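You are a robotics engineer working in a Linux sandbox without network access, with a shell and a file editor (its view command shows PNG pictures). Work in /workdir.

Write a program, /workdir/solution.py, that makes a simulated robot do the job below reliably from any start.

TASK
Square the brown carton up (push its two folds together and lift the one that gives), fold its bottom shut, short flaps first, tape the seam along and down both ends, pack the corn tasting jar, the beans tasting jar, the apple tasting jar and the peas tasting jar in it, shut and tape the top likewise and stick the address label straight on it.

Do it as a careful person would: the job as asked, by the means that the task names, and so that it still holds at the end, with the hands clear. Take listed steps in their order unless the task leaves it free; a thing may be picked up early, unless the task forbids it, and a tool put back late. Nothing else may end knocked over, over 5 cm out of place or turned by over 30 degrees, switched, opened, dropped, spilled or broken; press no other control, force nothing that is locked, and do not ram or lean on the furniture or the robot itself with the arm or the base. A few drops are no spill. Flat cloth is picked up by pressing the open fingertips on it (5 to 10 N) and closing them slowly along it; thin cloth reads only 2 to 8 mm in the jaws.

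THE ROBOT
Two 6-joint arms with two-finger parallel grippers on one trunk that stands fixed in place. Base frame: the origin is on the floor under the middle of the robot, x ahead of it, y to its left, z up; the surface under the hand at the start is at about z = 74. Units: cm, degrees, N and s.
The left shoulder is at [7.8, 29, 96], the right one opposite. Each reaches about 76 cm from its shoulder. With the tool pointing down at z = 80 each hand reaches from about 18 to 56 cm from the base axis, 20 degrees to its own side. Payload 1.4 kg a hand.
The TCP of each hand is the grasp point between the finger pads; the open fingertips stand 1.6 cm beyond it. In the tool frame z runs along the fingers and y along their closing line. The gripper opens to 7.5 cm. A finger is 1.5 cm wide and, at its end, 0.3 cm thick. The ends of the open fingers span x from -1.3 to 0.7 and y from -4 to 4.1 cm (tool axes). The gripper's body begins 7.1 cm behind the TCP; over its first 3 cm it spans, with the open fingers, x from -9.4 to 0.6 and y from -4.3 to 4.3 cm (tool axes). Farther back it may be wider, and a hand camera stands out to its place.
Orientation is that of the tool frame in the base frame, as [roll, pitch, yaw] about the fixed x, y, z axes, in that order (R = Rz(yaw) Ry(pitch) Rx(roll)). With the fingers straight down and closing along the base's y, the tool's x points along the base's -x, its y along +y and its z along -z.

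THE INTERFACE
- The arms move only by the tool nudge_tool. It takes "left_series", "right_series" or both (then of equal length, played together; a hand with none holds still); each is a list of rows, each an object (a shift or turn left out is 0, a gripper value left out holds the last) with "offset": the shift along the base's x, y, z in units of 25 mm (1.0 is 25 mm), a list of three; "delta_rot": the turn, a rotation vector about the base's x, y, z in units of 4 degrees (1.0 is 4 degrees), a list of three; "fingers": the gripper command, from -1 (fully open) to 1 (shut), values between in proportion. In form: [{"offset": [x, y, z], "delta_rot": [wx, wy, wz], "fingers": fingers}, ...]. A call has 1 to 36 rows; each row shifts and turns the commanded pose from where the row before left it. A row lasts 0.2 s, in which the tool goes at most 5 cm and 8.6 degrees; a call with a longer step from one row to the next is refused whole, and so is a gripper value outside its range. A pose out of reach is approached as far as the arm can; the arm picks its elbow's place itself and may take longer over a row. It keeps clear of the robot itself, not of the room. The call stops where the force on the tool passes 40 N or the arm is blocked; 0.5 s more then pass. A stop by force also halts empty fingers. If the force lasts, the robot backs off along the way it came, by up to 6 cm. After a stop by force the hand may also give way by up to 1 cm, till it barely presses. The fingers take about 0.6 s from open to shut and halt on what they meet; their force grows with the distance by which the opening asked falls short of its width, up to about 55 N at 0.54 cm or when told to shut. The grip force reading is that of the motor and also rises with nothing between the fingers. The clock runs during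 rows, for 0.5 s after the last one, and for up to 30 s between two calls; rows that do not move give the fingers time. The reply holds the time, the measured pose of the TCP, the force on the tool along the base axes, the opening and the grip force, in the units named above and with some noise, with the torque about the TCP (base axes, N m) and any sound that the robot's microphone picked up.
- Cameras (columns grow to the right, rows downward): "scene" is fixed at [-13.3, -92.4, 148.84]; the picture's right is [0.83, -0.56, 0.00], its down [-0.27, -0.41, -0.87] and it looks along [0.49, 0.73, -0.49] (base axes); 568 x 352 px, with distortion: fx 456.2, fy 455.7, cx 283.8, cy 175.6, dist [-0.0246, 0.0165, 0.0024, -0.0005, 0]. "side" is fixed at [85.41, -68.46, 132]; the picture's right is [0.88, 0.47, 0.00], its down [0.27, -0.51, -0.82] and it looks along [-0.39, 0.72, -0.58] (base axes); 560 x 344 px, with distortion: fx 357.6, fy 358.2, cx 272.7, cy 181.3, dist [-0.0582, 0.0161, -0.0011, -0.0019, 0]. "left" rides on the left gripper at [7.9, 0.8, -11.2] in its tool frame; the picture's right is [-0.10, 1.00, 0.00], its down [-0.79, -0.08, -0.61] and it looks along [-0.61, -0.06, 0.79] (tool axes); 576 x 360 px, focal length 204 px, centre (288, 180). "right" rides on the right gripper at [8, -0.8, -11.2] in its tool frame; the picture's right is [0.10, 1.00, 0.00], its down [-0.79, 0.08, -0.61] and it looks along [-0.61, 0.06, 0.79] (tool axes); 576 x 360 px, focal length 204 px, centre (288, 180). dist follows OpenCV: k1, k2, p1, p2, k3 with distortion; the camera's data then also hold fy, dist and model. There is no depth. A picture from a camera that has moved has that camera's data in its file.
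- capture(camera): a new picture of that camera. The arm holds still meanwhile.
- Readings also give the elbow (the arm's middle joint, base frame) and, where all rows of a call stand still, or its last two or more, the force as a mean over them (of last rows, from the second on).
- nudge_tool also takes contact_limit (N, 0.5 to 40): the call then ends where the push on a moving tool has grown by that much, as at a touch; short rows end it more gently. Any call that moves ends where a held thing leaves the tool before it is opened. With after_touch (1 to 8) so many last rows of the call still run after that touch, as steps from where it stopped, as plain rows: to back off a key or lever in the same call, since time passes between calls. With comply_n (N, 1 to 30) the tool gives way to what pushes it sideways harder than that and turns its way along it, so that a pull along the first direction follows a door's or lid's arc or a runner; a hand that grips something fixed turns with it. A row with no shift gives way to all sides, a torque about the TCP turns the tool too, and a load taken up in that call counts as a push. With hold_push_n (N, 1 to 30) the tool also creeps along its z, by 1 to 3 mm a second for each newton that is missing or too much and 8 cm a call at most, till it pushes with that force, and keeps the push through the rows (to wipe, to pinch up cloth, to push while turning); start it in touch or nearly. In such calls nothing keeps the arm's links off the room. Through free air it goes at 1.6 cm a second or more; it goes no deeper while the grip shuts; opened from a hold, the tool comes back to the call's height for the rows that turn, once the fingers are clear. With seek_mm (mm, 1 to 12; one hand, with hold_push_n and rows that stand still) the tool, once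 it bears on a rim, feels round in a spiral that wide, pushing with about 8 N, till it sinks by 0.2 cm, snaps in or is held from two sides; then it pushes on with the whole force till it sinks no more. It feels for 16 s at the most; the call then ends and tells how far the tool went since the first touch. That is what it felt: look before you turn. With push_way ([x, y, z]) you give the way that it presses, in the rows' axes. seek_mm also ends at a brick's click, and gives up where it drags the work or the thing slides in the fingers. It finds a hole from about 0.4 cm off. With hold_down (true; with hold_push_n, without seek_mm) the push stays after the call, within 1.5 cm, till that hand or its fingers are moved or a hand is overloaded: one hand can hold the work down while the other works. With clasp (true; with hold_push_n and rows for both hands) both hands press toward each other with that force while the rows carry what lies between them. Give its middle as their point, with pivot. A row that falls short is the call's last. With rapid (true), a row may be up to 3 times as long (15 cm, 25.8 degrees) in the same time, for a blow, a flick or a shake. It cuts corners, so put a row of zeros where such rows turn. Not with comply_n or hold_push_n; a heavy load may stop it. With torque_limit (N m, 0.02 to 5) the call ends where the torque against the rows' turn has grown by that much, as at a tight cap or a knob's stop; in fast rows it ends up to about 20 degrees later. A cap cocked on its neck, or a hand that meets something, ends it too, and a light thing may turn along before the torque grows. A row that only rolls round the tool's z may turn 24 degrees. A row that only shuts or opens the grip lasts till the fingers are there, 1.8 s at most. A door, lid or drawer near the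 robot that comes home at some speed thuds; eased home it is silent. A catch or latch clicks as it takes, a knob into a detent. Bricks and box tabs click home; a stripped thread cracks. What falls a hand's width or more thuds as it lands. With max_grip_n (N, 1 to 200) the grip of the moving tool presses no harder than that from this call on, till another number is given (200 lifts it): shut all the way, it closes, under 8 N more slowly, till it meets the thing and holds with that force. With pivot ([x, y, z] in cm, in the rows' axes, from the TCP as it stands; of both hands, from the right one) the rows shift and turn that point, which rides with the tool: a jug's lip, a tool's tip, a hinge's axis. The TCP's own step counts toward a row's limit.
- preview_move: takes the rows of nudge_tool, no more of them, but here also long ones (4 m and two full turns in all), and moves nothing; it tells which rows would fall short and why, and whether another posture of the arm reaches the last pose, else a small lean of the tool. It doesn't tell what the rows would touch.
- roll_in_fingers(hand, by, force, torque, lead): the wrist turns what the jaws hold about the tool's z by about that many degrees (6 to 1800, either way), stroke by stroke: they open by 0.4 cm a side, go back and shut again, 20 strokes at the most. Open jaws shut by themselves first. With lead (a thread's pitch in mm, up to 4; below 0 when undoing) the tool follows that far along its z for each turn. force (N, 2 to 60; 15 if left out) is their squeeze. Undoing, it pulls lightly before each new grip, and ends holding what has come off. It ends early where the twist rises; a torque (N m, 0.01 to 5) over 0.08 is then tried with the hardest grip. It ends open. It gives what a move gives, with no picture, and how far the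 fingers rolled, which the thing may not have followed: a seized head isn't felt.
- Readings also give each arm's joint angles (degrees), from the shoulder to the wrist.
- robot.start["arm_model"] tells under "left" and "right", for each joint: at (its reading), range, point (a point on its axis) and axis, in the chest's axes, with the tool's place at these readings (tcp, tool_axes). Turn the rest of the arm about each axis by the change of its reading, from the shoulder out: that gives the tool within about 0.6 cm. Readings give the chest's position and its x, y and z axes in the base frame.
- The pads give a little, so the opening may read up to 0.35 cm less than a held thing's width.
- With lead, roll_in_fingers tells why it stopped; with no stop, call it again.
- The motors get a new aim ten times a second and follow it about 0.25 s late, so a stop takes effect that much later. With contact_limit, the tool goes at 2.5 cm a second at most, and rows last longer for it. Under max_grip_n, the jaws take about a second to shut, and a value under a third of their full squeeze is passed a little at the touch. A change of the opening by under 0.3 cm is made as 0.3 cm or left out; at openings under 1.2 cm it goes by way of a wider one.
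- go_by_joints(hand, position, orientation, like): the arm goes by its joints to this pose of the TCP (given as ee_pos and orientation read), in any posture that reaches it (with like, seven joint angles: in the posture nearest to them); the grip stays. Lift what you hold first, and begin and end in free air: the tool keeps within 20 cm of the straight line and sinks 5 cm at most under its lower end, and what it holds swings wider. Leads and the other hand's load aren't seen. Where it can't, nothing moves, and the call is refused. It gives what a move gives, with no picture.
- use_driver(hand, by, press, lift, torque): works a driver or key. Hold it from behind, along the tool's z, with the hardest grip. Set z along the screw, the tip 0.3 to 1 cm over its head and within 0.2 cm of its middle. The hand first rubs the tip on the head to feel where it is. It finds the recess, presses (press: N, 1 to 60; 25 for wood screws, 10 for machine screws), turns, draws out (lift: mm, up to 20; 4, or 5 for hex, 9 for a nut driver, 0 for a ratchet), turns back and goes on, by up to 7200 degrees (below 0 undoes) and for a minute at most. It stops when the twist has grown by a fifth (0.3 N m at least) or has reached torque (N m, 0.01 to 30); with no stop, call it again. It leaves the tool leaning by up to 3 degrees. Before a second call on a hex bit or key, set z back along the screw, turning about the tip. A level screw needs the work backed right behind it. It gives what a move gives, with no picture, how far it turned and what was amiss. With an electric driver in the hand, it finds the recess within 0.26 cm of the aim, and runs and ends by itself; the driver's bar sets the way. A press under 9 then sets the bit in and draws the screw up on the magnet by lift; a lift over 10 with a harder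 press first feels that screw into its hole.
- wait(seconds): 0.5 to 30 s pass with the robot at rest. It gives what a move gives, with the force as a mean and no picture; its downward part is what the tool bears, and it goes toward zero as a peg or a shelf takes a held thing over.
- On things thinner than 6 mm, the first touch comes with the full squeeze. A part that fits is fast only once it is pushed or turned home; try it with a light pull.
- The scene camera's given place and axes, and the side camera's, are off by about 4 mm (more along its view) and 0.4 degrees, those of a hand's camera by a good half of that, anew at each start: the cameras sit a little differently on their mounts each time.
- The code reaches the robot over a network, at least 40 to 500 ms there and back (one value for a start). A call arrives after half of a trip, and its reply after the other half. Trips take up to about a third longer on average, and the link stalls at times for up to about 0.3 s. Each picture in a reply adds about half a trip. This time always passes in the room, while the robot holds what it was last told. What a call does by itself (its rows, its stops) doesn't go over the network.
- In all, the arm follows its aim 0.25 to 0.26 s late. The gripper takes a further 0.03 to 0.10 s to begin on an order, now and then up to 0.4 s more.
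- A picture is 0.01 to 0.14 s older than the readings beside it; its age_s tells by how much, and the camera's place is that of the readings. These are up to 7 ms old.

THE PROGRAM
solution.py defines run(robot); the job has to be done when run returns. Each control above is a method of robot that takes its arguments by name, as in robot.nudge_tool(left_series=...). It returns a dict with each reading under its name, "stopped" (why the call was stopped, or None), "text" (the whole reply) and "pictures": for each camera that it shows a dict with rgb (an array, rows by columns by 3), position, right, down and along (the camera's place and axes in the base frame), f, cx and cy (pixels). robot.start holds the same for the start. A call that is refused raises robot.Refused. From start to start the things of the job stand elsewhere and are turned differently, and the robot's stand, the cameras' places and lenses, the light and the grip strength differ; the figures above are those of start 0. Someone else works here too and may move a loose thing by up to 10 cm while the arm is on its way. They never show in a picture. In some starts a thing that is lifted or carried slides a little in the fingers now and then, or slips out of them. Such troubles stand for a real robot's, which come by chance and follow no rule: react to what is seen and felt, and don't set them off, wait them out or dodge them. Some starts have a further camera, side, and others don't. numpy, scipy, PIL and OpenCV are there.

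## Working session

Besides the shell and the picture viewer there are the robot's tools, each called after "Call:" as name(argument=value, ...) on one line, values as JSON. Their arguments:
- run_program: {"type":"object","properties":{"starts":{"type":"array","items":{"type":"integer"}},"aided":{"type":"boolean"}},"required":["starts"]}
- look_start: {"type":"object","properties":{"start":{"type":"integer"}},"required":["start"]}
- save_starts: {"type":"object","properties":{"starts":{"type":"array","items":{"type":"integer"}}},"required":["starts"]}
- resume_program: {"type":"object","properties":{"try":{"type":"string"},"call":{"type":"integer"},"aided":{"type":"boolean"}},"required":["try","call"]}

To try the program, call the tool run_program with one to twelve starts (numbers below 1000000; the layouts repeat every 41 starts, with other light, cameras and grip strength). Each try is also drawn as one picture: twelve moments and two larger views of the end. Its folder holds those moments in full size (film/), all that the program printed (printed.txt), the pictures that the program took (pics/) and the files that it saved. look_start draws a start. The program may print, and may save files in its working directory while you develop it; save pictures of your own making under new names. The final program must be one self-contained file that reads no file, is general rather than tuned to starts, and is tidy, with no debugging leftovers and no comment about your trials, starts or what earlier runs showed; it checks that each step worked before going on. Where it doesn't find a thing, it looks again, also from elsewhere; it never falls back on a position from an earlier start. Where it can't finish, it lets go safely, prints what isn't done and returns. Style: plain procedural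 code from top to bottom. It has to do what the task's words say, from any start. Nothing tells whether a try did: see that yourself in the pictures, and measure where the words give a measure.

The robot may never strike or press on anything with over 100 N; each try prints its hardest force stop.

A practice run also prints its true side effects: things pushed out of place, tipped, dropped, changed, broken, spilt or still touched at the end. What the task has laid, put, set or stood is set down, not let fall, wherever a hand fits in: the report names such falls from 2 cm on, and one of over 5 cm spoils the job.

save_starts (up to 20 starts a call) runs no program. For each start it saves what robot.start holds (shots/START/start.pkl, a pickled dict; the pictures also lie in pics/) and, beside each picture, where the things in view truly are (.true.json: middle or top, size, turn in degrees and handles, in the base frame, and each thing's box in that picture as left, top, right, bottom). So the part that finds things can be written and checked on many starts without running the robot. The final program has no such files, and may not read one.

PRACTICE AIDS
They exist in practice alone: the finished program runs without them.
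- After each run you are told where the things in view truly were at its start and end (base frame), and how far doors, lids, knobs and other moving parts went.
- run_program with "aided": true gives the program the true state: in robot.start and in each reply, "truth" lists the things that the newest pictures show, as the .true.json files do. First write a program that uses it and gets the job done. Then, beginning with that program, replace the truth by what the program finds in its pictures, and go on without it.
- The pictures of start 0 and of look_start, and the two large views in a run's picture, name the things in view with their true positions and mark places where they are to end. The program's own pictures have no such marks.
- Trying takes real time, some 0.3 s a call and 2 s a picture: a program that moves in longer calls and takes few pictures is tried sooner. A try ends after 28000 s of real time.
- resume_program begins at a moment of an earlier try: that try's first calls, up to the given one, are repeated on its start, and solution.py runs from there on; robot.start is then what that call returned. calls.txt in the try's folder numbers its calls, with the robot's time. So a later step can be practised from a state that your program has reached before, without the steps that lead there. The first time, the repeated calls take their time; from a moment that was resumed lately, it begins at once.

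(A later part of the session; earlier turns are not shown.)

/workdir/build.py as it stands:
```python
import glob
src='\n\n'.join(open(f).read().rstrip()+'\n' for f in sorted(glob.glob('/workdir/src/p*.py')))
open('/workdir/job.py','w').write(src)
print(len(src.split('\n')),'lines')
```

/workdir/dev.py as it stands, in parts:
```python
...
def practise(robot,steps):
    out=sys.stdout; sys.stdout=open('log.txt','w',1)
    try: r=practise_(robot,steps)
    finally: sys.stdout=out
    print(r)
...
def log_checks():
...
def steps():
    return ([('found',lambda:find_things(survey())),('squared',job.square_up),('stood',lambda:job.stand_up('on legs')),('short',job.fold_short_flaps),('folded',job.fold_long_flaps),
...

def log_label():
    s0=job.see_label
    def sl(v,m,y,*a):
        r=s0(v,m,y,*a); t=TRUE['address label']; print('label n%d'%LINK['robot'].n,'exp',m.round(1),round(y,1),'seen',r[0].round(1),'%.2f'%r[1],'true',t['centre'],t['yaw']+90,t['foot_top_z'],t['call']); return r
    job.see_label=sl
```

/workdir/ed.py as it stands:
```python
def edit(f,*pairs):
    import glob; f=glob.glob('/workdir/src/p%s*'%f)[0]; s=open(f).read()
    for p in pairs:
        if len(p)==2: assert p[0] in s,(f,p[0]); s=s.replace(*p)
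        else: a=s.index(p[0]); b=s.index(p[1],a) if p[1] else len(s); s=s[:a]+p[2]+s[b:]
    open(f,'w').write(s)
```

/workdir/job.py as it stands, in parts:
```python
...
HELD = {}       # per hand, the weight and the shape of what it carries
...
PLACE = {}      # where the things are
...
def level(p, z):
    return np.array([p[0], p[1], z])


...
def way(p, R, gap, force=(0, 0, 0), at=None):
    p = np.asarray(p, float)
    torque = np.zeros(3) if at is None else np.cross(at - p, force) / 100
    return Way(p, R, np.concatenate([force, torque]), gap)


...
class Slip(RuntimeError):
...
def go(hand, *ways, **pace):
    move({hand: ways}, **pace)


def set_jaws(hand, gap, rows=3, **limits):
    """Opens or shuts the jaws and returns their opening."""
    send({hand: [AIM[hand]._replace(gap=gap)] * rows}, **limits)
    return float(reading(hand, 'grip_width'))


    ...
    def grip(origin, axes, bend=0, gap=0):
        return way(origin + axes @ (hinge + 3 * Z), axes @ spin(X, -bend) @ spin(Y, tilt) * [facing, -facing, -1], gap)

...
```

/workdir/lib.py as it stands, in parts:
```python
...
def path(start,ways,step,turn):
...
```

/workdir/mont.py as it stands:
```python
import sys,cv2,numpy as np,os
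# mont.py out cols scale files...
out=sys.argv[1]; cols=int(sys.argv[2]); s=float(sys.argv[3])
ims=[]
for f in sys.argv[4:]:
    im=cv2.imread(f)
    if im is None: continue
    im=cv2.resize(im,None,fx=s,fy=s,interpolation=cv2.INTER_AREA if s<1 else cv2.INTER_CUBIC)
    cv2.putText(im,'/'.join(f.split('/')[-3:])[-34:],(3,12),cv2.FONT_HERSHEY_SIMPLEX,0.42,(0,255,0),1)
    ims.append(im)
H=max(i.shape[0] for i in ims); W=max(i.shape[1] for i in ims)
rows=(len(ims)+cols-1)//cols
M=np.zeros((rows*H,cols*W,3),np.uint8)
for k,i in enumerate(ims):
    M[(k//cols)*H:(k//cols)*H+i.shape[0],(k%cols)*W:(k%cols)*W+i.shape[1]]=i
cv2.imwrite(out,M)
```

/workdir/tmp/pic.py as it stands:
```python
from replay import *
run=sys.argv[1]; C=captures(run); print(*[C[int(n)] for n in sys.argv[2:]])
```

```bash
cd /workdir && grep -v ^see runs/128_start87/log.txt | cut -c1-110 | sed 's/inhand //' | tr '\n' '|'; grep -E "put_gun_back" runs/128_start87/trace.txt | head -8 | cut -c1-120
```

```text
243 0.46 [-0.1  0.4  1.1] True|245 0.46 [-0.2  0.4  0.2] True|246 0.50 [-0.2  0.4  0.2] True|248 0.54 [-0.6  0.7  0.8] True|260 0.47 [-0.2  0.3  1.9] True|262 0.49 [-0.2  0.4  0.7] True|263 0.49 [-0.2  0.4  0.7] True|265 0.49 [-0.2  0.5  0.3] True|277 0.48 [-0.2  0.5  0.2] True|279 0.38 [-0.3  0.4  6.3] True|280 0.42 [-0.3  0.4  6.3] True|282 0.42 [-0.2  0.5  6.1] True|294 0.44 [-0.2  0.6  0.8] True|296 0.47 [-0.2  0.6 -0.1] True|297 0.48 [-0.2  0.6 -0. ] True|299 0.37 [-0.3  0.7  5. ] True|311 0.42 [-0.1  0.6  0.7] True|313 0.48 [-0.2  0.6 -0.1] True|314 0.47 [-0.2  0.6 -0. ] True|316 0.51 [-0.5  0.9  0.6] True|328 0.41 [-0.4  0.5  1. ] True|330 0.46 [-0.3  0.5  0.8] True|331 0.47 [-0.3  0.6  0.6] True|  STOP 332 stopped in row 10 (right hand): the held thing left the tool; the commanded pose|FAILED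 x n332 RuntimeError('the seam is not taped') tape_seam:2005|== failed n332 t534|end n336 t534 est 45.4 -11.0 y4 s90 85 52 84 50 | true d-1.6 1.5 0.1 r0 0 -1 s89 87 51 87 51|249 put_gun_back r tip[ 46.9 -51.   77.7] d[-0.2 -0.1  0.1] F[ 0  0 -4] T[-0.   0.4 -0. ] w2.2
250 put_gun_back r tip[ 46.4 -50.9  75. ] d[-0.2 -0.  -0. ] F[ 0 -1 -1] T[-0.1  0.2 -0. ] w2.2
252 put_gun_back r tip[ 46.7 -51.1  83.9] d[ 0.1 -0.2 -0.2] F[ 0 -1 -1] T[-0.  0.  0.] w5.5
266 put_gun_back r tip[ 46.2 -50.9  77.4] d[-0.1  0.1  0. ] F[-2  0 -3] T[-0.   0.4  0. ] w2.2
267 put_gun_back r tip[ 45.7 -51.   75. ] d[-0.2 -0.1 -0.1] F[ 1  0 -3] T[-0.1  0.1 -0. ] w2.2
269 put_gun_back r tip[ 46. -51.  84.] d[ 0.  -0.1 -0.1] F[-1  0 -2] T[-0.1 -0.1  0. ] w5.5
283 put_gun_back r tip[ 46.3 -51.3  80.5] d[-0.3 -0.2  0.3] F[ 0  0 -3] T[-0.   0.4  0. ] w2.2
284 put_gun_back r tip[ 46.6 -51.8  75.8] d[ 1.3 -0.9  0.8] F[1 1 0] T[-0.2 -0.3  0. ] w2.2
```

```bash
cd /workdir && python3 - <<'E'
from ed import edit
edit(8,("    first, *lowered, down = map","    del HELD['right']",'''    swung = max(0, HELD['right']['slid'][4])
    first, touching, *lowered, down = map(nose_down, np.r_[6 + 1.5 * swung, np.linspace(0.8 * swung, 0, 4)])
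    go('right', first, step=1.5)
    go('right', touching, step=0.35, turn=1)
    if swung > 4:
        set_jaws('right', 0, max_grip_n=12)
    go('right', *lowered, down, way(down.p, down.R, 0, -2.5 * Z, level(PLACE['gun'], 77)), step=0.35, turn=1)
'''),("    set_jaws('right', 5.5)\n","    set_jaws('right', 5.5, max_grip_n=200)\n"),
("is set on its nose and lowered round that, which turns it back.","is set on its nose and lowered round that in a loose grip."))
E
python3 build.py; cat > solution.py <<'E'
import sys; sys.path.insert(0,'/workdir')
from dev import *
def run(robot):
    log_checks(); log_label()
    practise(robot,[('failed',0)]+steps()[5:])
E
./py mont.py tmp/a.png 2 1.2 $(./py tmp/pic.py 128_start87 334 335)
```

```text
2296 lines
```

View /workdir/tmp/a.png

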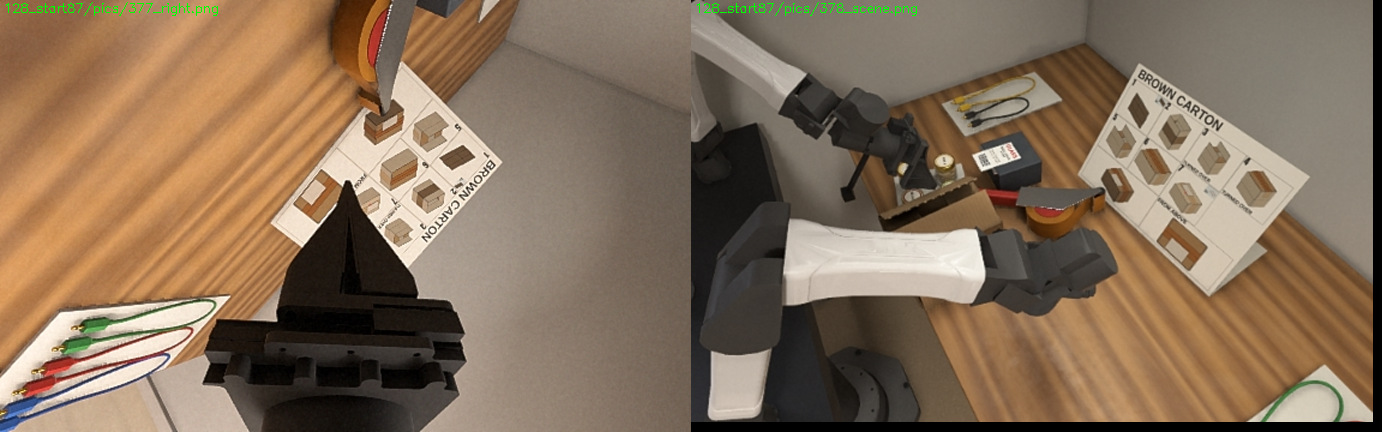

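```bash
cd /workdir && ls && wc -l src/*.py job.py && cat solution.py && cat tmp/sol_main.py && ls runs | tail -15
```

```text
__pycache__
build.py
crop.py
dev.py
dry.py
ed.py
flip.py
geo.py
jac.py
job.py
k1.py
k2.py
kin.py
lg.py
lib.py
mock.py
mont.py
pack.py
pics
plan.py
py
replay.py
runs
see.py
shots
shut.py
solution.py
src
start0
tape.py
tmp
tr.py
tt.sh
up.py
vis.py
   464 src/p1_arm.py
    84 src/p2_see.py
   171 src/p3_fit.py
   385 src/p4_find.py
   319 src/p5_square.py
   199 src/p6_fold.py
    90 src/p7_carry.py
   284 src/p8_tape.py
   131 src/p9_pack.py
   111 src/pa_label.py
    38 src/pb_run.py
  2295 job.py
  4571 total
import sys; sys.path.insert(0,'/workdir')
from dev import *
def run(robot):
    log_checks(); log_label()
    practise(robot,[('failed',0)]+steps()[5:])
import sys; sys.path.insert(0,'/workdir')
from dev import *
def run(robot):
    log_checks(); log_label()
    practise(robot,steps())
123_start62
124_start62
125_start101
125_start103
125_start116
125_start118
125_start119
125_start82
125_start83
125_start85
125_start87
125_start92
126_start82
127_start87
128_start87
```

```bash
cd /workdir && cat dev.py && cat src/pb*.py
```

```text
import sys,pickle,time,os,traceback
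sys.path.insert(0,'/workdir')
import job
from job import *
np.set_printoptions(precision=2,suppress=True,linewidth=170)
TRUE={}
def tone(rgb):
    red, green, blue = cv2.split(np.log(cv2.GaussianBlur(rgb.astype(np.float32), (0, 0), 0.6) + 12))
    return cv2.merge([green, 3 * (red - green), 1.5 * (green - blue)])
def slim(views): return [{k:(x.astype(np.float16) if k=='clear' else x) for k,x in v.items() if k!='tone'} for v in views]
def fat(views): return [dict(v,clear=v['clear'].astype(np.float32),tone=tone(v['rgb'])) for v in views]
class Spy:
    def __init__(s,robot): s.robot=robot; s.start=robot.start; s.n=0; s.note(robot.start)
    def note(s,r):
        for t in r.get('truth',[]): TRUE[t['name'].replace('brown carton ','')]=dict(t,call=s.n)
        for l in r.get('text','').split('\n'):
            if s.n and l and not l.startswith(('left_','right_','clock','chest','stopped','picture','A new','truth')) and 'joints allow' not in l and not(l.startswith('heard') and 'thud' not in l and 'snap' not in l) and 'left_ee_pos' in r:
                print('  NOTE',s.n,l.replace(' hand out of reach, approached as far as the arm can','').replace('a rip','r')[:200])
    def __getattr__(s,name):
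        def call(**kw):
            s.n+=1; r=getattr(s.robot,name)(**kw)
            if name!='capture': r.pop('truth',None); s.moved=s.n
            if r.get('stopped'): print('  STOP',s.n,str(r['stopped'])[:80])
            s.note(r); return r
        return call
def true_places(T):
    P={}
    if 'inside' in T:
        i=T['inside']; P['flat carton']=np.r_[(np.array(i['top'])+4*heading(i['yaw']+90)+6.75*heading(i['yaw']))[:2],i['yaw']]
    for k,n,d in [('board','tasting jar board',0),('label','address label',90),('gun','red tape gun',0)]+[(j,j+' tasting jar',0) for j in ('corn','beans','apple','peas')]:
        if n in T: P[k]=np.r_[T[n]['centre'][:2],T[n]['yaw']+d]
    return P
def true_carton(tag='',brief=False):
    T={k:t for k,t in TRUE.items() if t['call']>LINK['robot'].moved}; sh=None
    for n in ('left wall','right wall','back wall'):
        if n in T: sh=T[n]['now'] if n!='back wall' else 180-T[n]['now']
    if sh is None: return print(tag,'no truth')
    k=np.cos(sh*DEG)*6.8; s=np.sin(sh*DEG); W={'front':(-k,-6.9*s,4.55),'back':(k,6.9*s,4.55),'left':(-9.7,0,4.2),'right':(9.7,0,4.2)}; A=[]; B=[]
    for w,(a,b,h) in W.items():
        n='brown carton' if w=='front' else w+' wall'
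        if n in T: A.append([a,b,0]); B.append(T[n]['centre'])
        for e,sg in (('top',-1),('bottom',1)):
            if '%s %s flap'%(w,e) in T: A.append([a,b,sg*h]); B.append(T['%s %s flap'%(w,e)]['pivot'])
    A=np.array(A); B=np.array(B); M=Rotation.align_vectors(B-B.mean(0),A-A.mean(0))[0].as_matrix(); O=B.mean(0)-M@A.mean(0)
    o,ax=carton_frame(); end='bottom' if M[:,2]@ax[:,2]>0 else 'top'; f=[]; legs=[]
    for d in (X,Y,-X,-Y):
        w=max(W,key=lambda w:unit(M@[*W[w][:2],0])@ax@d); t=T.get('%s %s flap'%(w,end)); f.append('%d'%round(t['now']) if t else '?')
        t=T.get('%s %s flap'%(w,'top' if end=='bottom' else 'bottom'))
        if t and abs(t['now']-STANCES[CARTON['stance']][2])>3: legs.append('leg%d:%d'%(len(f)-1,t['now']))
    f+=legs
    x=M[:,0]*np.sign(M[:,0]@ax[:,0]); z=M[:,2]*np.sign(M[:,2]@ax[:,2]); r=Rotation.from_matrix(np.c_[x,np.cross(z,x),z]@ax.T).as_rotvec(degrees=True)
    if brief: return print(tag,'| d%.1f %.1f %.1f r%d %d %d s%d'%(*(O-o)@ax,*r.round(),sh),*f)
    st=CARTON['state']; print(tag,'n%d t%d'%(LINK['robot'].n,LINK['now']['clock']),'est %.1f %.1f y%d s%d'%tuple(st[:4]),*st[4:].round().astype(int),'| true d%.1f %.1f %.1f r%d %d %d s%d'%(*(O-o),*r.round(),sh),*f)
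SCORE=[0]
def spy_on():
    f0,s0=job.fit,job.see_carton
    def fit(*a,**k):
        r=f0(*a,**k); SCORE[0]=r[1]; return r
    def see(*a,**k):
        try: return s0(*a,**k)
        finally: true_carton('see %.2f'%SCORE[0])
    job.fit,job.see_carton=fit,see; n0=job.send; l0=job.settle
    def trace(*a): print(LINK['robot'].n,*a,file=open('trace.txt','a'))
    def send(tracks,*a,**k):
        r=n0(tracks,*a,**k); f=[x.name for x in traceback.extract_stack() if x.name not in('send','go','move','both')][-1]
        trace(f,*['%s tip%s d%s F%s T%s w%.1f'%(h[0],(here(h).p+1.6*here(h).R[:,2]).round(1),(here(h).p-AIM[h].p).round(1),reading(h,'force').round().astype(int),reading(h,'wrist_torque').round(1),reading(h,'grip_width')) for h in tracks]); return r
    def settle(v,k,p):
        r=l0(v,k,p); trace('settle',k,len(v),r[0].round(1),'%.2f'%r[1]); return r
    k0=job.look
    def look_(c):
        r=k0(c); pickle.dump((LINK['robot'].n,{k:v for k,v in LINK['now'].items() if k[:4] in('left','righ')},{k:getattr(job,k) for k in STATE}),open('looks.pkl','ab')); return r
    job.send,job.settle,job.look=send,settle,look_
STATE=('SENT','AIM','HELD','FAULT','PLACE','SOLID','CARTON')
def save(name):
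    pickle.dump(({k:getattr(job,k) for k in STATE},{k:v for k,v in LINK.items() if k not in('robot','now')},LINK['robot'].n,LINK['now']['clock']),open('state_%s.pkl'%name,'wb')); print('== %s n%d t%d'%(name,LINK['robot'].n,LINK['now']['clock']))
def restore(robot):
    import glob
    for f in sorted(glob.glob('/workdir/runs/*/state_*.pkl'),reverse=True):
        S,L,n,t=pickle.load(open(f,'rb'))
        if abs(t-robot.start['clock'])<0.25 and all(norm(S['SENT'][h][0]-robot.start[h+'_ee_pos'])<6 for h in HANDS):
            for k in STATE: getattr(job,k).clear(); getattr(job,k).update(S[k])
            LINK.update(L,robot=robot,now=robot.start); CARTON.setdefault('taped','taped' in f); robot.n=robot.moved=n; return f.split('state_')[1][:-4]
    raise RuntimeError('no state for %s'%robot.start['clock'])
def practise(robot,steps):
    out=sys.stdout; sys.stdout=open('log.txt','w',1)
    try: r=practise_(robot,steps)
    finally: sys.stdout=out
    print(r)
def practise_(robot,steps):
    robot=Spy(robot); spy_on(); names=[n for n,_ in steps]
    if robot.start['clock']>1: steps=steps[names.index(restore(robot))+1:]
    else: connect(robot)
    for n,f in steps:
        try: f()
        except Exception as e:
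            m=' '.join(['FAILED',n,'n%d'%robot.n,repr(e)[:200]]+['%s:%d'%(x.name,x.lineno) for x in traceback.extract_tb(e.__traceback__)[1:] if 'job' in x.filename and x.name not in('need','go','move')]); print(m); save('failed'); [look(h) for h in HANDS]; fixed_views(); 'state' in CARTON and true_carton('end'); return m
        LINK['now']=robot.wait(seconds=0.5); save(n)
    return 'done'
def short(tag=''):
    for c in ('scene','side','left','right'):
        if c in LINK['cameras']:
            LINK['robot'].capture(camera=c)
            if sum(t['call']>LINK['robot'].moved for k,t in TRUE.items() if 'flap' in k)>=7: break
    true_carton(tag,True)
def watch(*names,every=99):
    m0=job.move
    def move(ways,**k):
        if not any(x.name in names for x in traceback.extract_stack()[-4:]): return m0(ways,**k)
        for i in range(0,len(list(ways.values())[0]),every):
            r=m0({h:w[i:i+every] for h,w in ways.items()},**k); o,ax=carton_frame()
            short(' '.join('%s%s F%s'%(h[0],((here(h).p+1.6*here(h).R[:,2]-o)@ax).round(1),(reading(h,'force')@ax).round().astype(int)) for h in ways).replace('  ',' ').replace('[ ','['))
        return r
    job.move=move
def log_rolls():
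    r0=job.roll
    def roll(*a,**k):
        r=r0(*a,**k); o,ax=gun_frame(here('right')); A=carton_frame()[1]; side=((o+ax@ROLLER-carton_top())@A)[1]
        print(LINK['robot'].n,*['%g'%x for x in np.round(a[-1],1)],'-> %.1f %.1f y%.1f'%(*r,side),'F%d %d'%tuple((reading('right','force')@A)[::2]),'T%.2f'%(reading('right','wrist_torque')@A)[1],'l%d'%(np.arcsin(ax[:,0]@A[:,0])/DEG),'a%d %d'%tuple((ax[:,2]@A)[::2]/DEG),'rip'*LINK['now']['text'].split('heard')[-1].count(' rip')*heard('rip'),'snap'*heard('snap')); return r
    job.roll=roll
def log_checks():
    t0=job.tape_shown
    def ts(*a):
        r=t0(*a); print('shown',r.round(2)); return r
    job.tape_shown=ts
    h0=job.see_gun
    def sih():
        r=h0(); print('inhand',LINK['robot'].n,'%.2f'%SCORE[0],HELD['right']['slid'].round(1)[[0,2,4]],r); return r
    job.see_gun=sih
def steps():
    return ([('found',lambda:find_things(survey())),('squared',job.square_up),('stood',lambda:job.stand_up('on legs')),('short',job.fold_short_flaps),('folded',job.fold_long_flaps),
      ('taped',job.tape_seam),('tipped',job.tip_over),('turned',lambda:job.stand_up('upright'))]+[(j,lambda k=k:job.pack_jar(k)) for j,k in zip(JARS,SLOTS)]
      +[('short2',job.fold_short_flaps),('folded2',job.fold_long_flaps),('taped2',job.tape_seam)]+([('labelled',job.stick_label)] if hasattr(job,'stick_label') else []))

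def log_label():
    s0=job.see_label
    def sl(v,m,y,*a):
        r=s0(v,m,y,*a); t=TRUE['address label']; print('label n%d'%LINK['robot'].n,'exp',m.round(1),round(y,1),'seen',r[0].round(1),'%.2f'%r[1],'true',t['centre'],t['yaw']+90,t['foot_top_z'],t['call']); return r
    job.see_label=sl
# ---------------------------------------------------------------- the job

def fold_shut():
    fold_short_flaps()
    fold_long_flaps()


def let_go(hand):
    """Stops pushing, sets down what the hand holds, and takes the hand clear."""
    go(hand, shifted(AIM[hand]), step=0.5)
    if hand in HELD:
        home = shifted(HELD[hand]['home'], gap=0)
        travel(hand, shifted(home, 3 * Z), step=2)
        go(hand, home, step=0.4)
        del HELD[hand]
    set_jaws(hand, min(WIDE, reading(hand, 'grip_width') + 1.5))
    park(hand)


def run(robot):
    steps = [('finding the things', lambda: find_things(survey())), ('squaring the carton', square_up),
             ('standing it up', lambda: stand_up('on legs')), ('folding its bottom', fold_shut),
             ('taping its bottom', tape_seam), ('tipping it over', tip_over),
             ('standing it on its bottom', lambda: stand_up('upright'))]
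    steps += [('packing jar %d' % (k + 1), lambda slot=slot: pack_jar(slot)) for k, slot in enumerate(SLOTS)]
    steps += [('folding the top', fold_shut), ('taping the top', tape_seam), ('sticking the label on', stick_label)]
    connect(robot)
    for k, (_, step) in enumerate(steps):
        try:
            step()
        except (RuntimeError, robot.Refused) as trouble:
            print('Stopped: %s. Not done: %s.' % (trouble, ', '.join(name for name, _ in steps[k:])))
            break
    for hand in HANDS:
        try:
            let_go(hand)
        except (RuntimeError, robot.Refused) as trouble:
            print('The %s hand is not clear: %s.' % (hand, trouble))
```

```bash
cd /workdir && python3 build.py && cp tmp/sol_main.py solution.py && cat src/p1_arm.py
```

```text
2296 lines
"""Makes up the carton, packs the four jars in it, tapes it shut and labels it.

Lengths are in cm, angles in degrees, forces in N and torques in N m.
"""
import re
from collections import namedtuple
from itertools import combinations, product

import cv2
import numpy as np
from scipy.ndimage import gaussian_filter1d, maximum_filter1d
from scipy.sparse.csgraph import dijkstra
from scipy.spatial.transform import Rotation

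DEG = np.pi / 180
X, Y, Z = np.eye(3)
TABLE = 74.0
WIDE = 7.5
HINGE = (4.18, 4.57)    # from the carton's middle to the hinges of its short and its long flaps
FLAP = 6.85
JARS = ('corn', 'beans', 'apple', 'peas')
HANDS = ('left', 'right')
SIDE = {'left': -1, 'right': 1}
OTHER = {'left': 'right', 'right': 'left'}
SHOULDER = {'left': np.array([6, 30, 96.0]), 'right': np.array([6, -30, 96.0])}
UPPER_ARM, FOREARM, WRIST, HAND, HAND_OFFSET = 26.405, 25.22, 7.40, 16.63, 4.41
LOW = np.array([-148, -88, 2, -88, 2, -118.0])
HIGH = np.array([173, 118, 175, 88, 178, 118.0])
SERVO_GIVE = 1 / np.array([5, 5, 5, 0.33, 0.35, 0.21])      # degrees per N m that the readings show
LINK_GIVE = np.array([0.04, 0.04, 0.04, 0.45, 0.5, 0.5])    # degrees per N m that they do not show
PARK = {'left': np.array([6, -10, 115, 55, 90, 0.0]), 'right': np.array([-20, -10, 115, 55, 90, 0.0])}

# A waypoint: the true pose of the TCP, the force and torque that it exerts, and the jaws' opening.
Way = namedtuple('Way', 'p R push gap')

RNG = np.random.default_rng(0)
LINK = {}       # the robot and its newest readings
SENT = {}       # per hand, the pose that the robot was last told
AIM = {}        # per hand, the waypoint that this stands for
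HELD = {}       # per hand, the weight and the shape of what it carries
FAULT = {'left': np.zeros(17), 'right': np.zeros(17), 'scene': np.zeros(6), 'side': np.zeros(6)}
PLACE = {}      # where the things are
CARTON = {}     # how the carton stands, and its state: x, y, yaw, corner angle and the open end's four folds
SOLID = {}      # the boxes that they fill


# ---------------------------------------------------------------- geometry

def dot(a, b):
    return (a * b).sum(-1)


def norm(a):
    return np.sqrt(dot(a, a))


def unit(a):
    return a / (norm(a)[..., None] + 1e-9)


def spin(axis, angle):
    a = np.asarray(angle)[..., None, None] * DEG
    K = np.array([[0, -axis[2], axis[1]], [axis[2], 0, -axis[0]], [-axis[1], axis[0], 0]])
    return np.eye(3) + np.sin(a) * K + (1 - np.cos(a)) * (K @ K)


def heading(yaw):
    return np.array([np.cos(yaw * DEG), np.sin(yaw * DEG), 0])


def bearing(v):
    return np.arctan2(v[1], v[0]) / DEG


def wrap(angle, period=360):
    return (angle + period / 2) % period - period / 2


def level(p, z):
    return np.array([p[0], p[1], z])


def tool(yaw=0, lean=0, roll=0):
    """Fingers down, rolled about the vertical, leaned to point ahead, and headed by yaw."""
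    return spin(Z, yaw) @ spin(Y, -lean) @ spin(Z, roll) * [-1, 1, -1]


def way(p, R, gap, force=(0, 0, 0), at=None):
    p = np.asarray(p, float)
    torque = np.zeros(3) if at is None else np.cross(at - p, force) / 100
    return Way(p, R, np.concatenate([force, torque]), gap)


def shifted(w, by=0, gap=None):
    """The waypoint moved, and no longer pushing."""
    return way(w.p + by, w.R, w.gap if gap is None else gap)


def stack(ways):
    return Way(*[np.array(field, float) for field in zip(*ways)])


# ---------------------------------------------------------------- kinematics

def joints_for(hand, p, R):
    """The joint angles for a pose, and by how many degrees the elbow is short of its full stretch."""
    s, x, z = SIDE[hand], R[..., 0], R[..., 2]
    d = p - HAND * z - HAND_OFFSET * x - SHOULDER[hand]
    out = unit(d * [1, 1, 0])
    across = np.cross(Z, out)
    sideways = dot(z, across)
    flat = unit(z - across * sideways[..., None])
    d = d - WRIST * flat
    r, up = dot(d, out) - 2, d[..., 2]
    span = np.hypot(r, up)
    bend = np.arccos(np.clip((span ** 2 - UPPER_ARM ** 2 - FOREARM ** 2) / (2 * UPPER_ARM * FOREARM), -1, 1))
    lift = np.arctan2(r, up) - np.arctan2(FOREARM * np.sin(bend), UPPER_ARM + FOREARM * np.cos(bend))
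    bend = bend + 13.75 * DEG
    pitch = np.arctan2(dot(flat, out), flat[..., 2]) % (2 * np.pi)
    x0 = np.cross(across, flat)
    q = [s * np.arctan2(out[..., 1], out[..., 0]), lift, bend, pitch - lift - bend,
         np.pi / 2 - s * np.arcsin(np.clip(sideways, -1, 1)), s * np.arctan2(dot(x, np.cross(z, x0)), dot(x, x0))]
    return np.stack(q, -1) / DEG, (UPPER_ARM + FOREARM - 0.25 - span) * 8


def frames(hand, q):
    """The TCP, the tool's axes, and each joint's axis and a point on it."""
    s = SIDE[hand]
    A = spin(Z, s * q[..., 0])
    across = A[..., 1]
    shoulder = SHOULDER[hand] + 2 * A[..., 0]
    elbow = shoulder + UPPER_ARM * (A @ spin(Y, q[..., 1]))[..., 2]
    cuff = elbow + FOREARM * (A @ spin(Y, q[..., 1] + q[..., 2] - 13.75))[..., 2]
    B = A @ spin(Y, q[..., 1] + q[..., 2] + q[..., 3])
    wrist = cuff + WRIST * B[..., 2]
    R = B @ spin(X, s * (q[..., 4] - 90)) @ spin(Z, s * q[..., 5])
    axes = np.stack([s * A[..., 2], across, across, across, s * B[..., 0], s * R[..., 2]], -2)
    points = np.stack([shoulder - 2 * A[..., 0], shoulder, elbow, cuff, wrist, wrist], -2)
    return wrist + HAND * R[..., 2] + HAND_OFFSET * R[..., 0], R, axes, points


def joint_torques(hand, q, push):
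    """The joint torques that go into the push and into carrying what the hand holds."""
    p, R, axes, points = frames(hand, q)
    force, torque = push[..., :3], push[..., 3:]
    if hand in HELD:
        weight = HELD[hand]['weight'] * Z
        force, torque = force + weight, torque + np.cross(R @ HELD[hand]['middle'], weight) / 100
    return dot(axes, np.cross(p[..., None, :] - points, force[..., None, :]) / 100 + torque[..., None, :])


def misreading(hand, q, fault):
    """True minus read joint angles: the encoders' offsets and the sag under the arm's own weight."""
    _, R, axes, points = frames(hand, q)
    middles = (points[..., 1:5, :] + points[..., 2:6, :]) / 2
    middles = np.concatenate([middles, (points[..., 5, :] + 7 * R[..., 2])[..., None, :]], -2)
    borne = np.triu(np.ones((6, 6)))[:, 1:] * [11.8, 9.8, 4.4, 3.4, 5.9]
    torque = dot(axes, np.cross(borne @ middles - borne.sum(1)[:, None] * points, -Z)) / 100
    give = np.array([0, 0.04, 0.02, 0.5, 1.3, 0]) + fault[..., 15:17] @ np.eye(6)[3:5]
    return fault[..., :6] + give * torque


def commanded(hand, w):
    """For waypoints: the joint angles to ask for, the true ones, and the degrees left to the arm's limits."""
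    q, stretch = joints_for(hand, w.p - FAULT[hand][12:15], w.R)
    asked = q - misreading(hand, q, FAULT[hand]) + (SERVO_GIVE + LINK_GIVE) * joint_torques(hand, q, w.push)
    spare = np.minimum(np.minimum(asked, q) - LOW, HIGH - np.maximum(asked, q)).min(-1)
    return asked, q, np.minimum(spare, stretch)


def reading(hand, name):
    return np.array(LINK['now'][hand + '_' + name], float)


def read_pose(hand):
    return reading(hand, 'ee_pos'), Rotation.from_euler('xyz', reading(hand, 'orientation'), degrees=True).as_matrix()


def true_joints(hand):
    q = joints_for(hand, *read_pose(hand))[0]
    strain = (joints_for(hand, *SENT[hand])[0] - q) / SERVO_GIVE
    return q + misreading(hand, q, FAULT[hand]) - LINK_GIVE * strain


def way_at(hand, q, gap):
    p, R = frames(hand, q)[:2]
    return way(p + FAULT[hand][12:15], R, gap)


def here(hand):
    """Where the hand truly is."""
    return way_at(hand, true_joints(hand), AIM[hand].gap if hand in AIM else WIDE)


def take_as_aim(hand):
    SENT[hand] = read_pose(hand)
    AIM[hand] = here(hand)


# ---------------------------------------------------------------- clearance

FINGER_BALLS = [(-0.3, 0.2, 0.9, 0.7), (-0.6, 0.3, -0.5, 1.0), (-0.2, 0.6, -2.2, 0.8), (-3.4, 0.6, -2.2, 1.1),
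                (-0.3, 1.0, -4.2, 1.1), (-2.8, 1.0, -4.2, 1.2), (-5.4, 1.0, -4.2, 1.2), (-0.6, 1.3, -6.2, 1.3),
                (-4.4, 1.3, -6.2, 1.3), (-7.6, 1.3, -6.2, 1.3)]
# Balls that fill the hand, fingertips first: centre in the tool's axes, radius, and the finger they ride on.
HAND_BALLS = np.array([(x, s * y, z, r, s) for x, y, z, r in FINGER_BALLS for s in (1, -1)]
                      + [(x, y, -8.6, 1.6, 0) for x in (-0.9, -4.4, -7.9) for y in (-3, 0, 3)]
                      + [(-4.4, 0, -12.5, 3.3, 0), (-4.4, 0, -16.6, 3.8, 0), (2, 0, -11.2, 0.9, 0),
                         (5, 0, -11.2, 1.1, 0), (7.9, 0, -11.2, 2.0, 0)])


def box(middle, half, axes=np.eye(3)):
    return np.asarray(middle, float), np.asarray(half, float), axes


BODY = [box([4, 0, 82], [12.2, 44, 5.6]), box([-4, 0, 115], [3.5, 3.5, 30])]


def solids(*without):
    return [b for name, boxes in SOLID.items() if name not in without for b in boxes]


def distance(points, boxes):
    least = np.full(points.shape[:-1], 99.0)
    for middle, half, axes in boxes:
        e = np.abs((points - middle) @ axes) - half
        least = np.minimum(least, norm(np.maximum(e, 0)) + np.minimum(e.max(-1), 0))
    return least


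def arm_balls(hand, q, gap):
    """Centres and radii of balls that fill the hand, its load and the arm, and their room to the robot."""
    p, R, axes, points = frames(hand, q)
    balls = np.concatenate([HAND_BALLS, HELD[hand]['balls']]) if hand in HELD else HAND_BALLS
    local = balls[:, :3] + np.asarray(gap)[..., None, None] / 2 * balls[:, 4:] * Y
    tip = p[..., None, :] + local @ np.swapaxes(R, -1, -2)
    shoulder, elbow, cuff, wrist = (points[..., k:k + 1, :] for k in (1, 2, 3, 4))
    upper = shoulder + (elbow - shoulder) * np.linspace(-0.2, 0.8, 6)[:, None]
    own = (norm(tip[..., None, :] - upper[..., None, :5, :]).min(-1) - balls[:, 3] - 4).min(-1)
    crook = elbow + 6 * unit(np.cross(cuff - elbow, axes[..., 1:2, :]))
    forearm = cuff + (crook - cuff) * np.linspace(0, 1, 5)[:, None]
    centres = np.concatenate([tip, wrist - 6 * SIDE[hand] * axes[..., 4:5, :], forearm, elbow, upper[..., 2:, :]], -2)
    radii = np.r_[balls[:, 3], [3.8] * 11]
    own = np.minimum(own, (distance(centres, BODY) - radii).min(-1))
    return centres + FAULT[hand][12:15], radii, own


def between(a, b):
    """The room between the two arms' balls; the robot keeps its thick links farther apart than its hands."""
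    (ca, ra), (cb, rb) = ((centres, radii + 1.5 * (radii > 3.5)) for centres, radii, *_ in (a, b))
    square = dot(ca, ca)[..., :, None] + dot(cb, cb)[..., None, :] - 2 * ca @ np.swapaxes(cb, -1, -2)
    return (np.sqrt(np.maximum(square, 0)) - ra[:, None] - rb).min((-1, -2))


def room(hand, plans, boxes, near=(), other=None, tips=4):
    """For each plan (a list of waypoints), the least room that it leaves; five degrees of joint range count as 1.

    The fingertips may touch the boxes in near, which holds a list of them for each waypoint or one for all;
    other holds the other hand's waypoints.
    """
    w = stack([stack(plan) for plan in plans])
    _, q, spare = commanded(hand, w)
    centres, radii, own = arm_balls(hand, q, w.gap)
    least = np.minimum(np.minimum(spare / 5, own), (distance(centres, boxes) - radii).min(-1))
    for k, touched in enumerate(near):
        part = slice(None) if len(near) == 1 else k
        gaps = distance(centres[:, part, tips:], touched) - radii[tips:]
        least[:, part] = np.minimum(least[:, part], gaps.min(-1) + 0.8)
    if other is not None:
        o = stack(other)
        theirs = arm_balls(OTHER[hand], commanded(OTHER[hand], o)[1], o.gap)
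        least = np.minimum(least, between((centres, radii), theirs) - 0.8)
    return least.min(1)


def choose(hand, plan, options, boxes, cost=None, enough=1.5, **around):
    """The option whose plan leaves enough room at the least cost, and the room that it leaves."""
    options = list(options)
    rooms = np.concatenate([room(hand, [plan(*o) for o in options[k:k + 200]], boxes, **around)
                            for k in range(0, len(options), 200)])
    costs = np.array([cost(*o) for o in options]) if cost else 0
    best = np.argmax(np.minimum(rooms, enough) + 0.05 * rooms - costs)
    return options[best], rooms[best]


# ---------------------------------------------------------------- motion

class Slip(RuntimeError):
    """A thing has slipped out of the hand that held it."""


def need(condition, trouble):
    if not condition:
        raise RuntimeError(trouble)


def blend(a, b, count):
    turn = Rotation.from_matrix(b.R @ a.R.T).as_rotvec()
    return [Way(a.p + t * (b.p - a.p), Rotation.from_rotvec(t * turn).as_matrix() @ a.R,
                a.push + t * (b.push - a.push), b.gap) for t in np.arange(1, count + 1) / count]


def strides(p, R):
    turns = Rotation.from_matrix(R[1:] @ np.swapaxes(R[:-1], 1, 2)).as_rotvec(degrees=True)
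    return np.diff(p, axis=0), turns


def send(tracks, jolts=1, **limits):
    """Plays one waypoint a row for each hand, going on after so many stops; True if it does not get to the end."""
    poses, finer = {}, 1
    for hand, track in tracks.items():
        asked, _, spare = commanded(hand, stack(track))
        need(spare.min() > -6, 'a place is out of the %s hand\'s reach' % hand)
        p, R = frames(hand, np.clip(asked, LOW, HIGH))[:2]
        poses[hand] = np.concatenate([[SENT[hand][0]], p]), np.concatenate([[SENT[hand][1]], R])
        shifts, turns = strides(*poses[hand])
        finer = max(finer, int(max(norm(shifts).max() / 4.9, norm(turns).max() / 8.5)) + 1)
    count = max(1, 36 // finer)
    for first in range(0, len(track), count):
        series = {}
        for hand, (p, R) in poses.items():
            p, R, part = p[first:first + count + 1], R[first:first + count + 1], tracks[hand][first:first + count]
            series[hand + '_series'] = [
                {'offset': (shift / 2.5 / finer).tolist(), 'delta_rot': (turn / 4 / finer).tolist(),
                 'fingers': float(1 - 2 * w.gap / WIDE)}
                for shift, turn, w in zip(*strides(p, R), part) for _ in range(finer)]
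            SENT[hand], AIM[hand] = (p[-1], R[-1]), part[-1]
        reply = LINK['now'] = LINK['robot'].nudge_tool(**series, **limits)
        stopped, barred = reply['stopped'], 'would meet' in reply['text']
        short = max(norm(read_pose(hand)[0] - SENT[hand][0]) for hand in tracks)
        for hand in tracks:
            if stopped or barred or hand + ' hand out of reach' in reply['text']:
                take_as_aim(hand)
        if any(reading(hand, 'grip_width') < 0.7 * held['width'] - 0.08 for hand, held in HELD.items()):
            raise Slip('a thing has slipped out of the fingers')
        if stopped and jolts > 0 and ('left the tool' in stopped or not any(hand in HELD for hand in tracks)):
            done = first + (int(re.search(r'row (\d+)', stopped + ' row 1').group(1)) - 1) // finer
            return send({hand: track[done:] for hand, track in tracks.items()}, jolts - 1, **limits)
        if stopped or barred and short > 2.5:
            return True
    return False


def move(ways, step=3.0, turn=7.5):
    """Moves the hands straight through their waypoints, which they reach at the same moments."""
    tracks = {hand: [AIM[hand]] for hand in ways}
    for targets in zip(*ways.values()):
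        count = 1
        for hand, target in zip(ways, targets):
            shift, angle = strides(*frames(hand, commanded(hand, stack([tracks[hand][-1], target]))[0])[:2])
            count = max(count, int(np.ceil(max(norm(shift[0]) / step, norm(angle[0]) / turn))))
        for hand, target in zip(ways, targets):
            tracks[hand] += blend(tracks[hand][-1], target, count)
    need(not send({hand: track[1:] for hand, track in tracks.items()}), 'a move was cut short')


def go(hand, *ways, **pace):
    move({hand: ways}, **pace)


def set_jaws(hand, gap, rows=3, **limits):
    """Opens or shuts the jaws and returns their opening."""
    send({hand: [AIM[hand]._replace(gap=gap)] * rows}, **limits)
    return float(reading(hand, 'grip_width'))


def gap_on_way(hand, q, goal):
    """The jaws keep their opening for the first half of a way."""
    p = frames(hand, q)[0] + FAULT[hand][12:15]
    return np.where(norm(p - AIM[hand].p) < norm(p - goal.p) - 0.1, AIM[hand].gap, goal.gap)


def route(hand, goal, boxes):
    """Joint angles to pass on a free way to the goal, found on a random roadmap; None if there is none."""
    ends = commanded(hand, stack([AIM[hand], goal]))[1]
    theirs = arm_balls(OTHER[hand], true_joints(OTHER[hand]), AIM[OTHER[hand]].gap)
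    end_points = frames(hand, ends)[0]
    lever = np.array([0.7, 0.7, 0.6, 0.4, 0.35, 0.25])

    def free(q):
        centres, radii, own = arm_balls(hand, q, gap_on_way(hand, q, goal))
        around = np.minimum((distance(centres, boxes) - radii).min(-1), between((centres, radii), theirs) - 1)
        return np.minimum(around, own)

    def spare(q):
        wanted = (end_room + 0.15 * norm(frames(hand, q)[0][:, None] - end_points)).min(1)
        return free(q) - np.minimum(wanted, 2) + 0.3

    end_room = free(ends)
    if between(arm_balls(hand, ends[1], goal.gap), theirs) < 0.5:
        return None
    for count, spread in ((0, 0), (80, 12), (160, 22), (240, 35)):
        t = np.clip(RNG.uniform(-0.4, 1.4, (count, 1)), 0, 1)
        scatter = RNG.normal(0, spread, (count, 6)) * RNG.uniform(0.2, 1.2, (count, 1))
        extra = np.clip(ends[0] + t * (ends[1] - ends[0]) + scatter, LOW + [6, 6, 28, 6, 6, 6], HIGH - 6)
        nodes = np.concatenate([ends, extra[spare(extra) > 0][:70]]) if count else ends
        length = norm((nodes[:, None] - nodes) * lever) + 3
        checked = np.zeros(length.shape, bool)
        for _ in range(250):
            total, before = dijkstra(length, indices=1, return_predecessors=True)
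            if not np.isfinite(total[0]):
                break
            path = [0]
            while path[-1] != 1:
                path.append(before[path[-1]])
            for a, b in zip(path, path[1:]):
                if not checked[a, b] and spare(np.linspace(nodes[a], nodes[b], int(length[a, b] / 1.5))).min() < 0:
                    length[a, b] = length[b, a] = 0
                    break
                checked[a, b] = checked[b, a] = True
            else:
                return nodes[path]
    return None


def travel(hand, goal, without=(), step=4.2, turn=7.5):
    """Takes the hand through free air to the goal, round everything that is known."""
    need(commanded(hand, goal)[2] > -4, 'a place is out of the %s hand\'s reach' % hand)
    path, other = route(hand, goal, solids(*without)), OTHER[hand]
    if path is None and not AIM[other].push.any() and norm(AIM[other].p - way_at(other, PARK[other], 0).p) > 2:
        park(other)
        path = route(hand, goal, solids(*without))
    need(path is not None, 'the %s hand finds no free way' % hand)
    track = []
    for a, b in zip(path, path[1:]):
        shifts, turns = strides(*frames(hand, np.linspace(a, b, 21))[:2])
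        rows = np.r_[0, np.cumsum(np.maximum(norm(shifts) / step, norm(turns) / turn) + 1e-6)]
        times = np.interp(np.linspace(0, rows[-1], int(rows[-1]) + 2)[1:], rows, np.linspace(0, 1, 21))
        track += [way_at(hand, q, gap_on_way(hand, q, goal)) for q in a + np.outer(times, b - a)]
    need(not send({hand: track}), 'a move was cut short')
    if hand not in HELD and norm(read_pose(hand)[0] - SENT[hand][0]) > 0.7:
        take_as_aim(hand)
    if norm(AIM[hand].p - goal.p) > 0.3:
        go(hand, goal)


def park(hand):
    travel(hand, way_at(hand, PARK[hand], AIM[hand].gap))


def hold(hand, w, weight, middle, centres, radius):
    """Notes what the hand has taken: its weight and balls that fill it, as they lie with the hand at waypoint w."""
    local = (np.asarray(centres) - w.p) @ w.R
    HELD[hand] = {'home': w, 'weight': weight, 'middle': (middle - w.p) @ w.R, 'width': reading(hand, 'grip_width'),
                  'balls': np.c_[local, np.broadcast_to(radius, len(local)), np.zeros(len(local))]}


def dropped(yaw=0):
    """After a slip: where (x, y, yaw) the thing should have landed, if it was taken with this yaw."""
    hand, held = HELD.popitem()
    take_as_aim(hand)
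    p, R = AIM[hand][:2]
    return level(p + R @ held['middle'], bearing(R @ held['home'].R.T @ heading(yaw)))


def pause(seconds):
    count = int(np.ceil(seconds / 30))
    for _ in range(count):
        LINK['now'] = LINK['robot'].wait(seconds=seconds / count)


def heard(sound):
    return sum(line.count(sound) for line in LINK['now']['text'].split('\n') if line.startswith('heard'))
```

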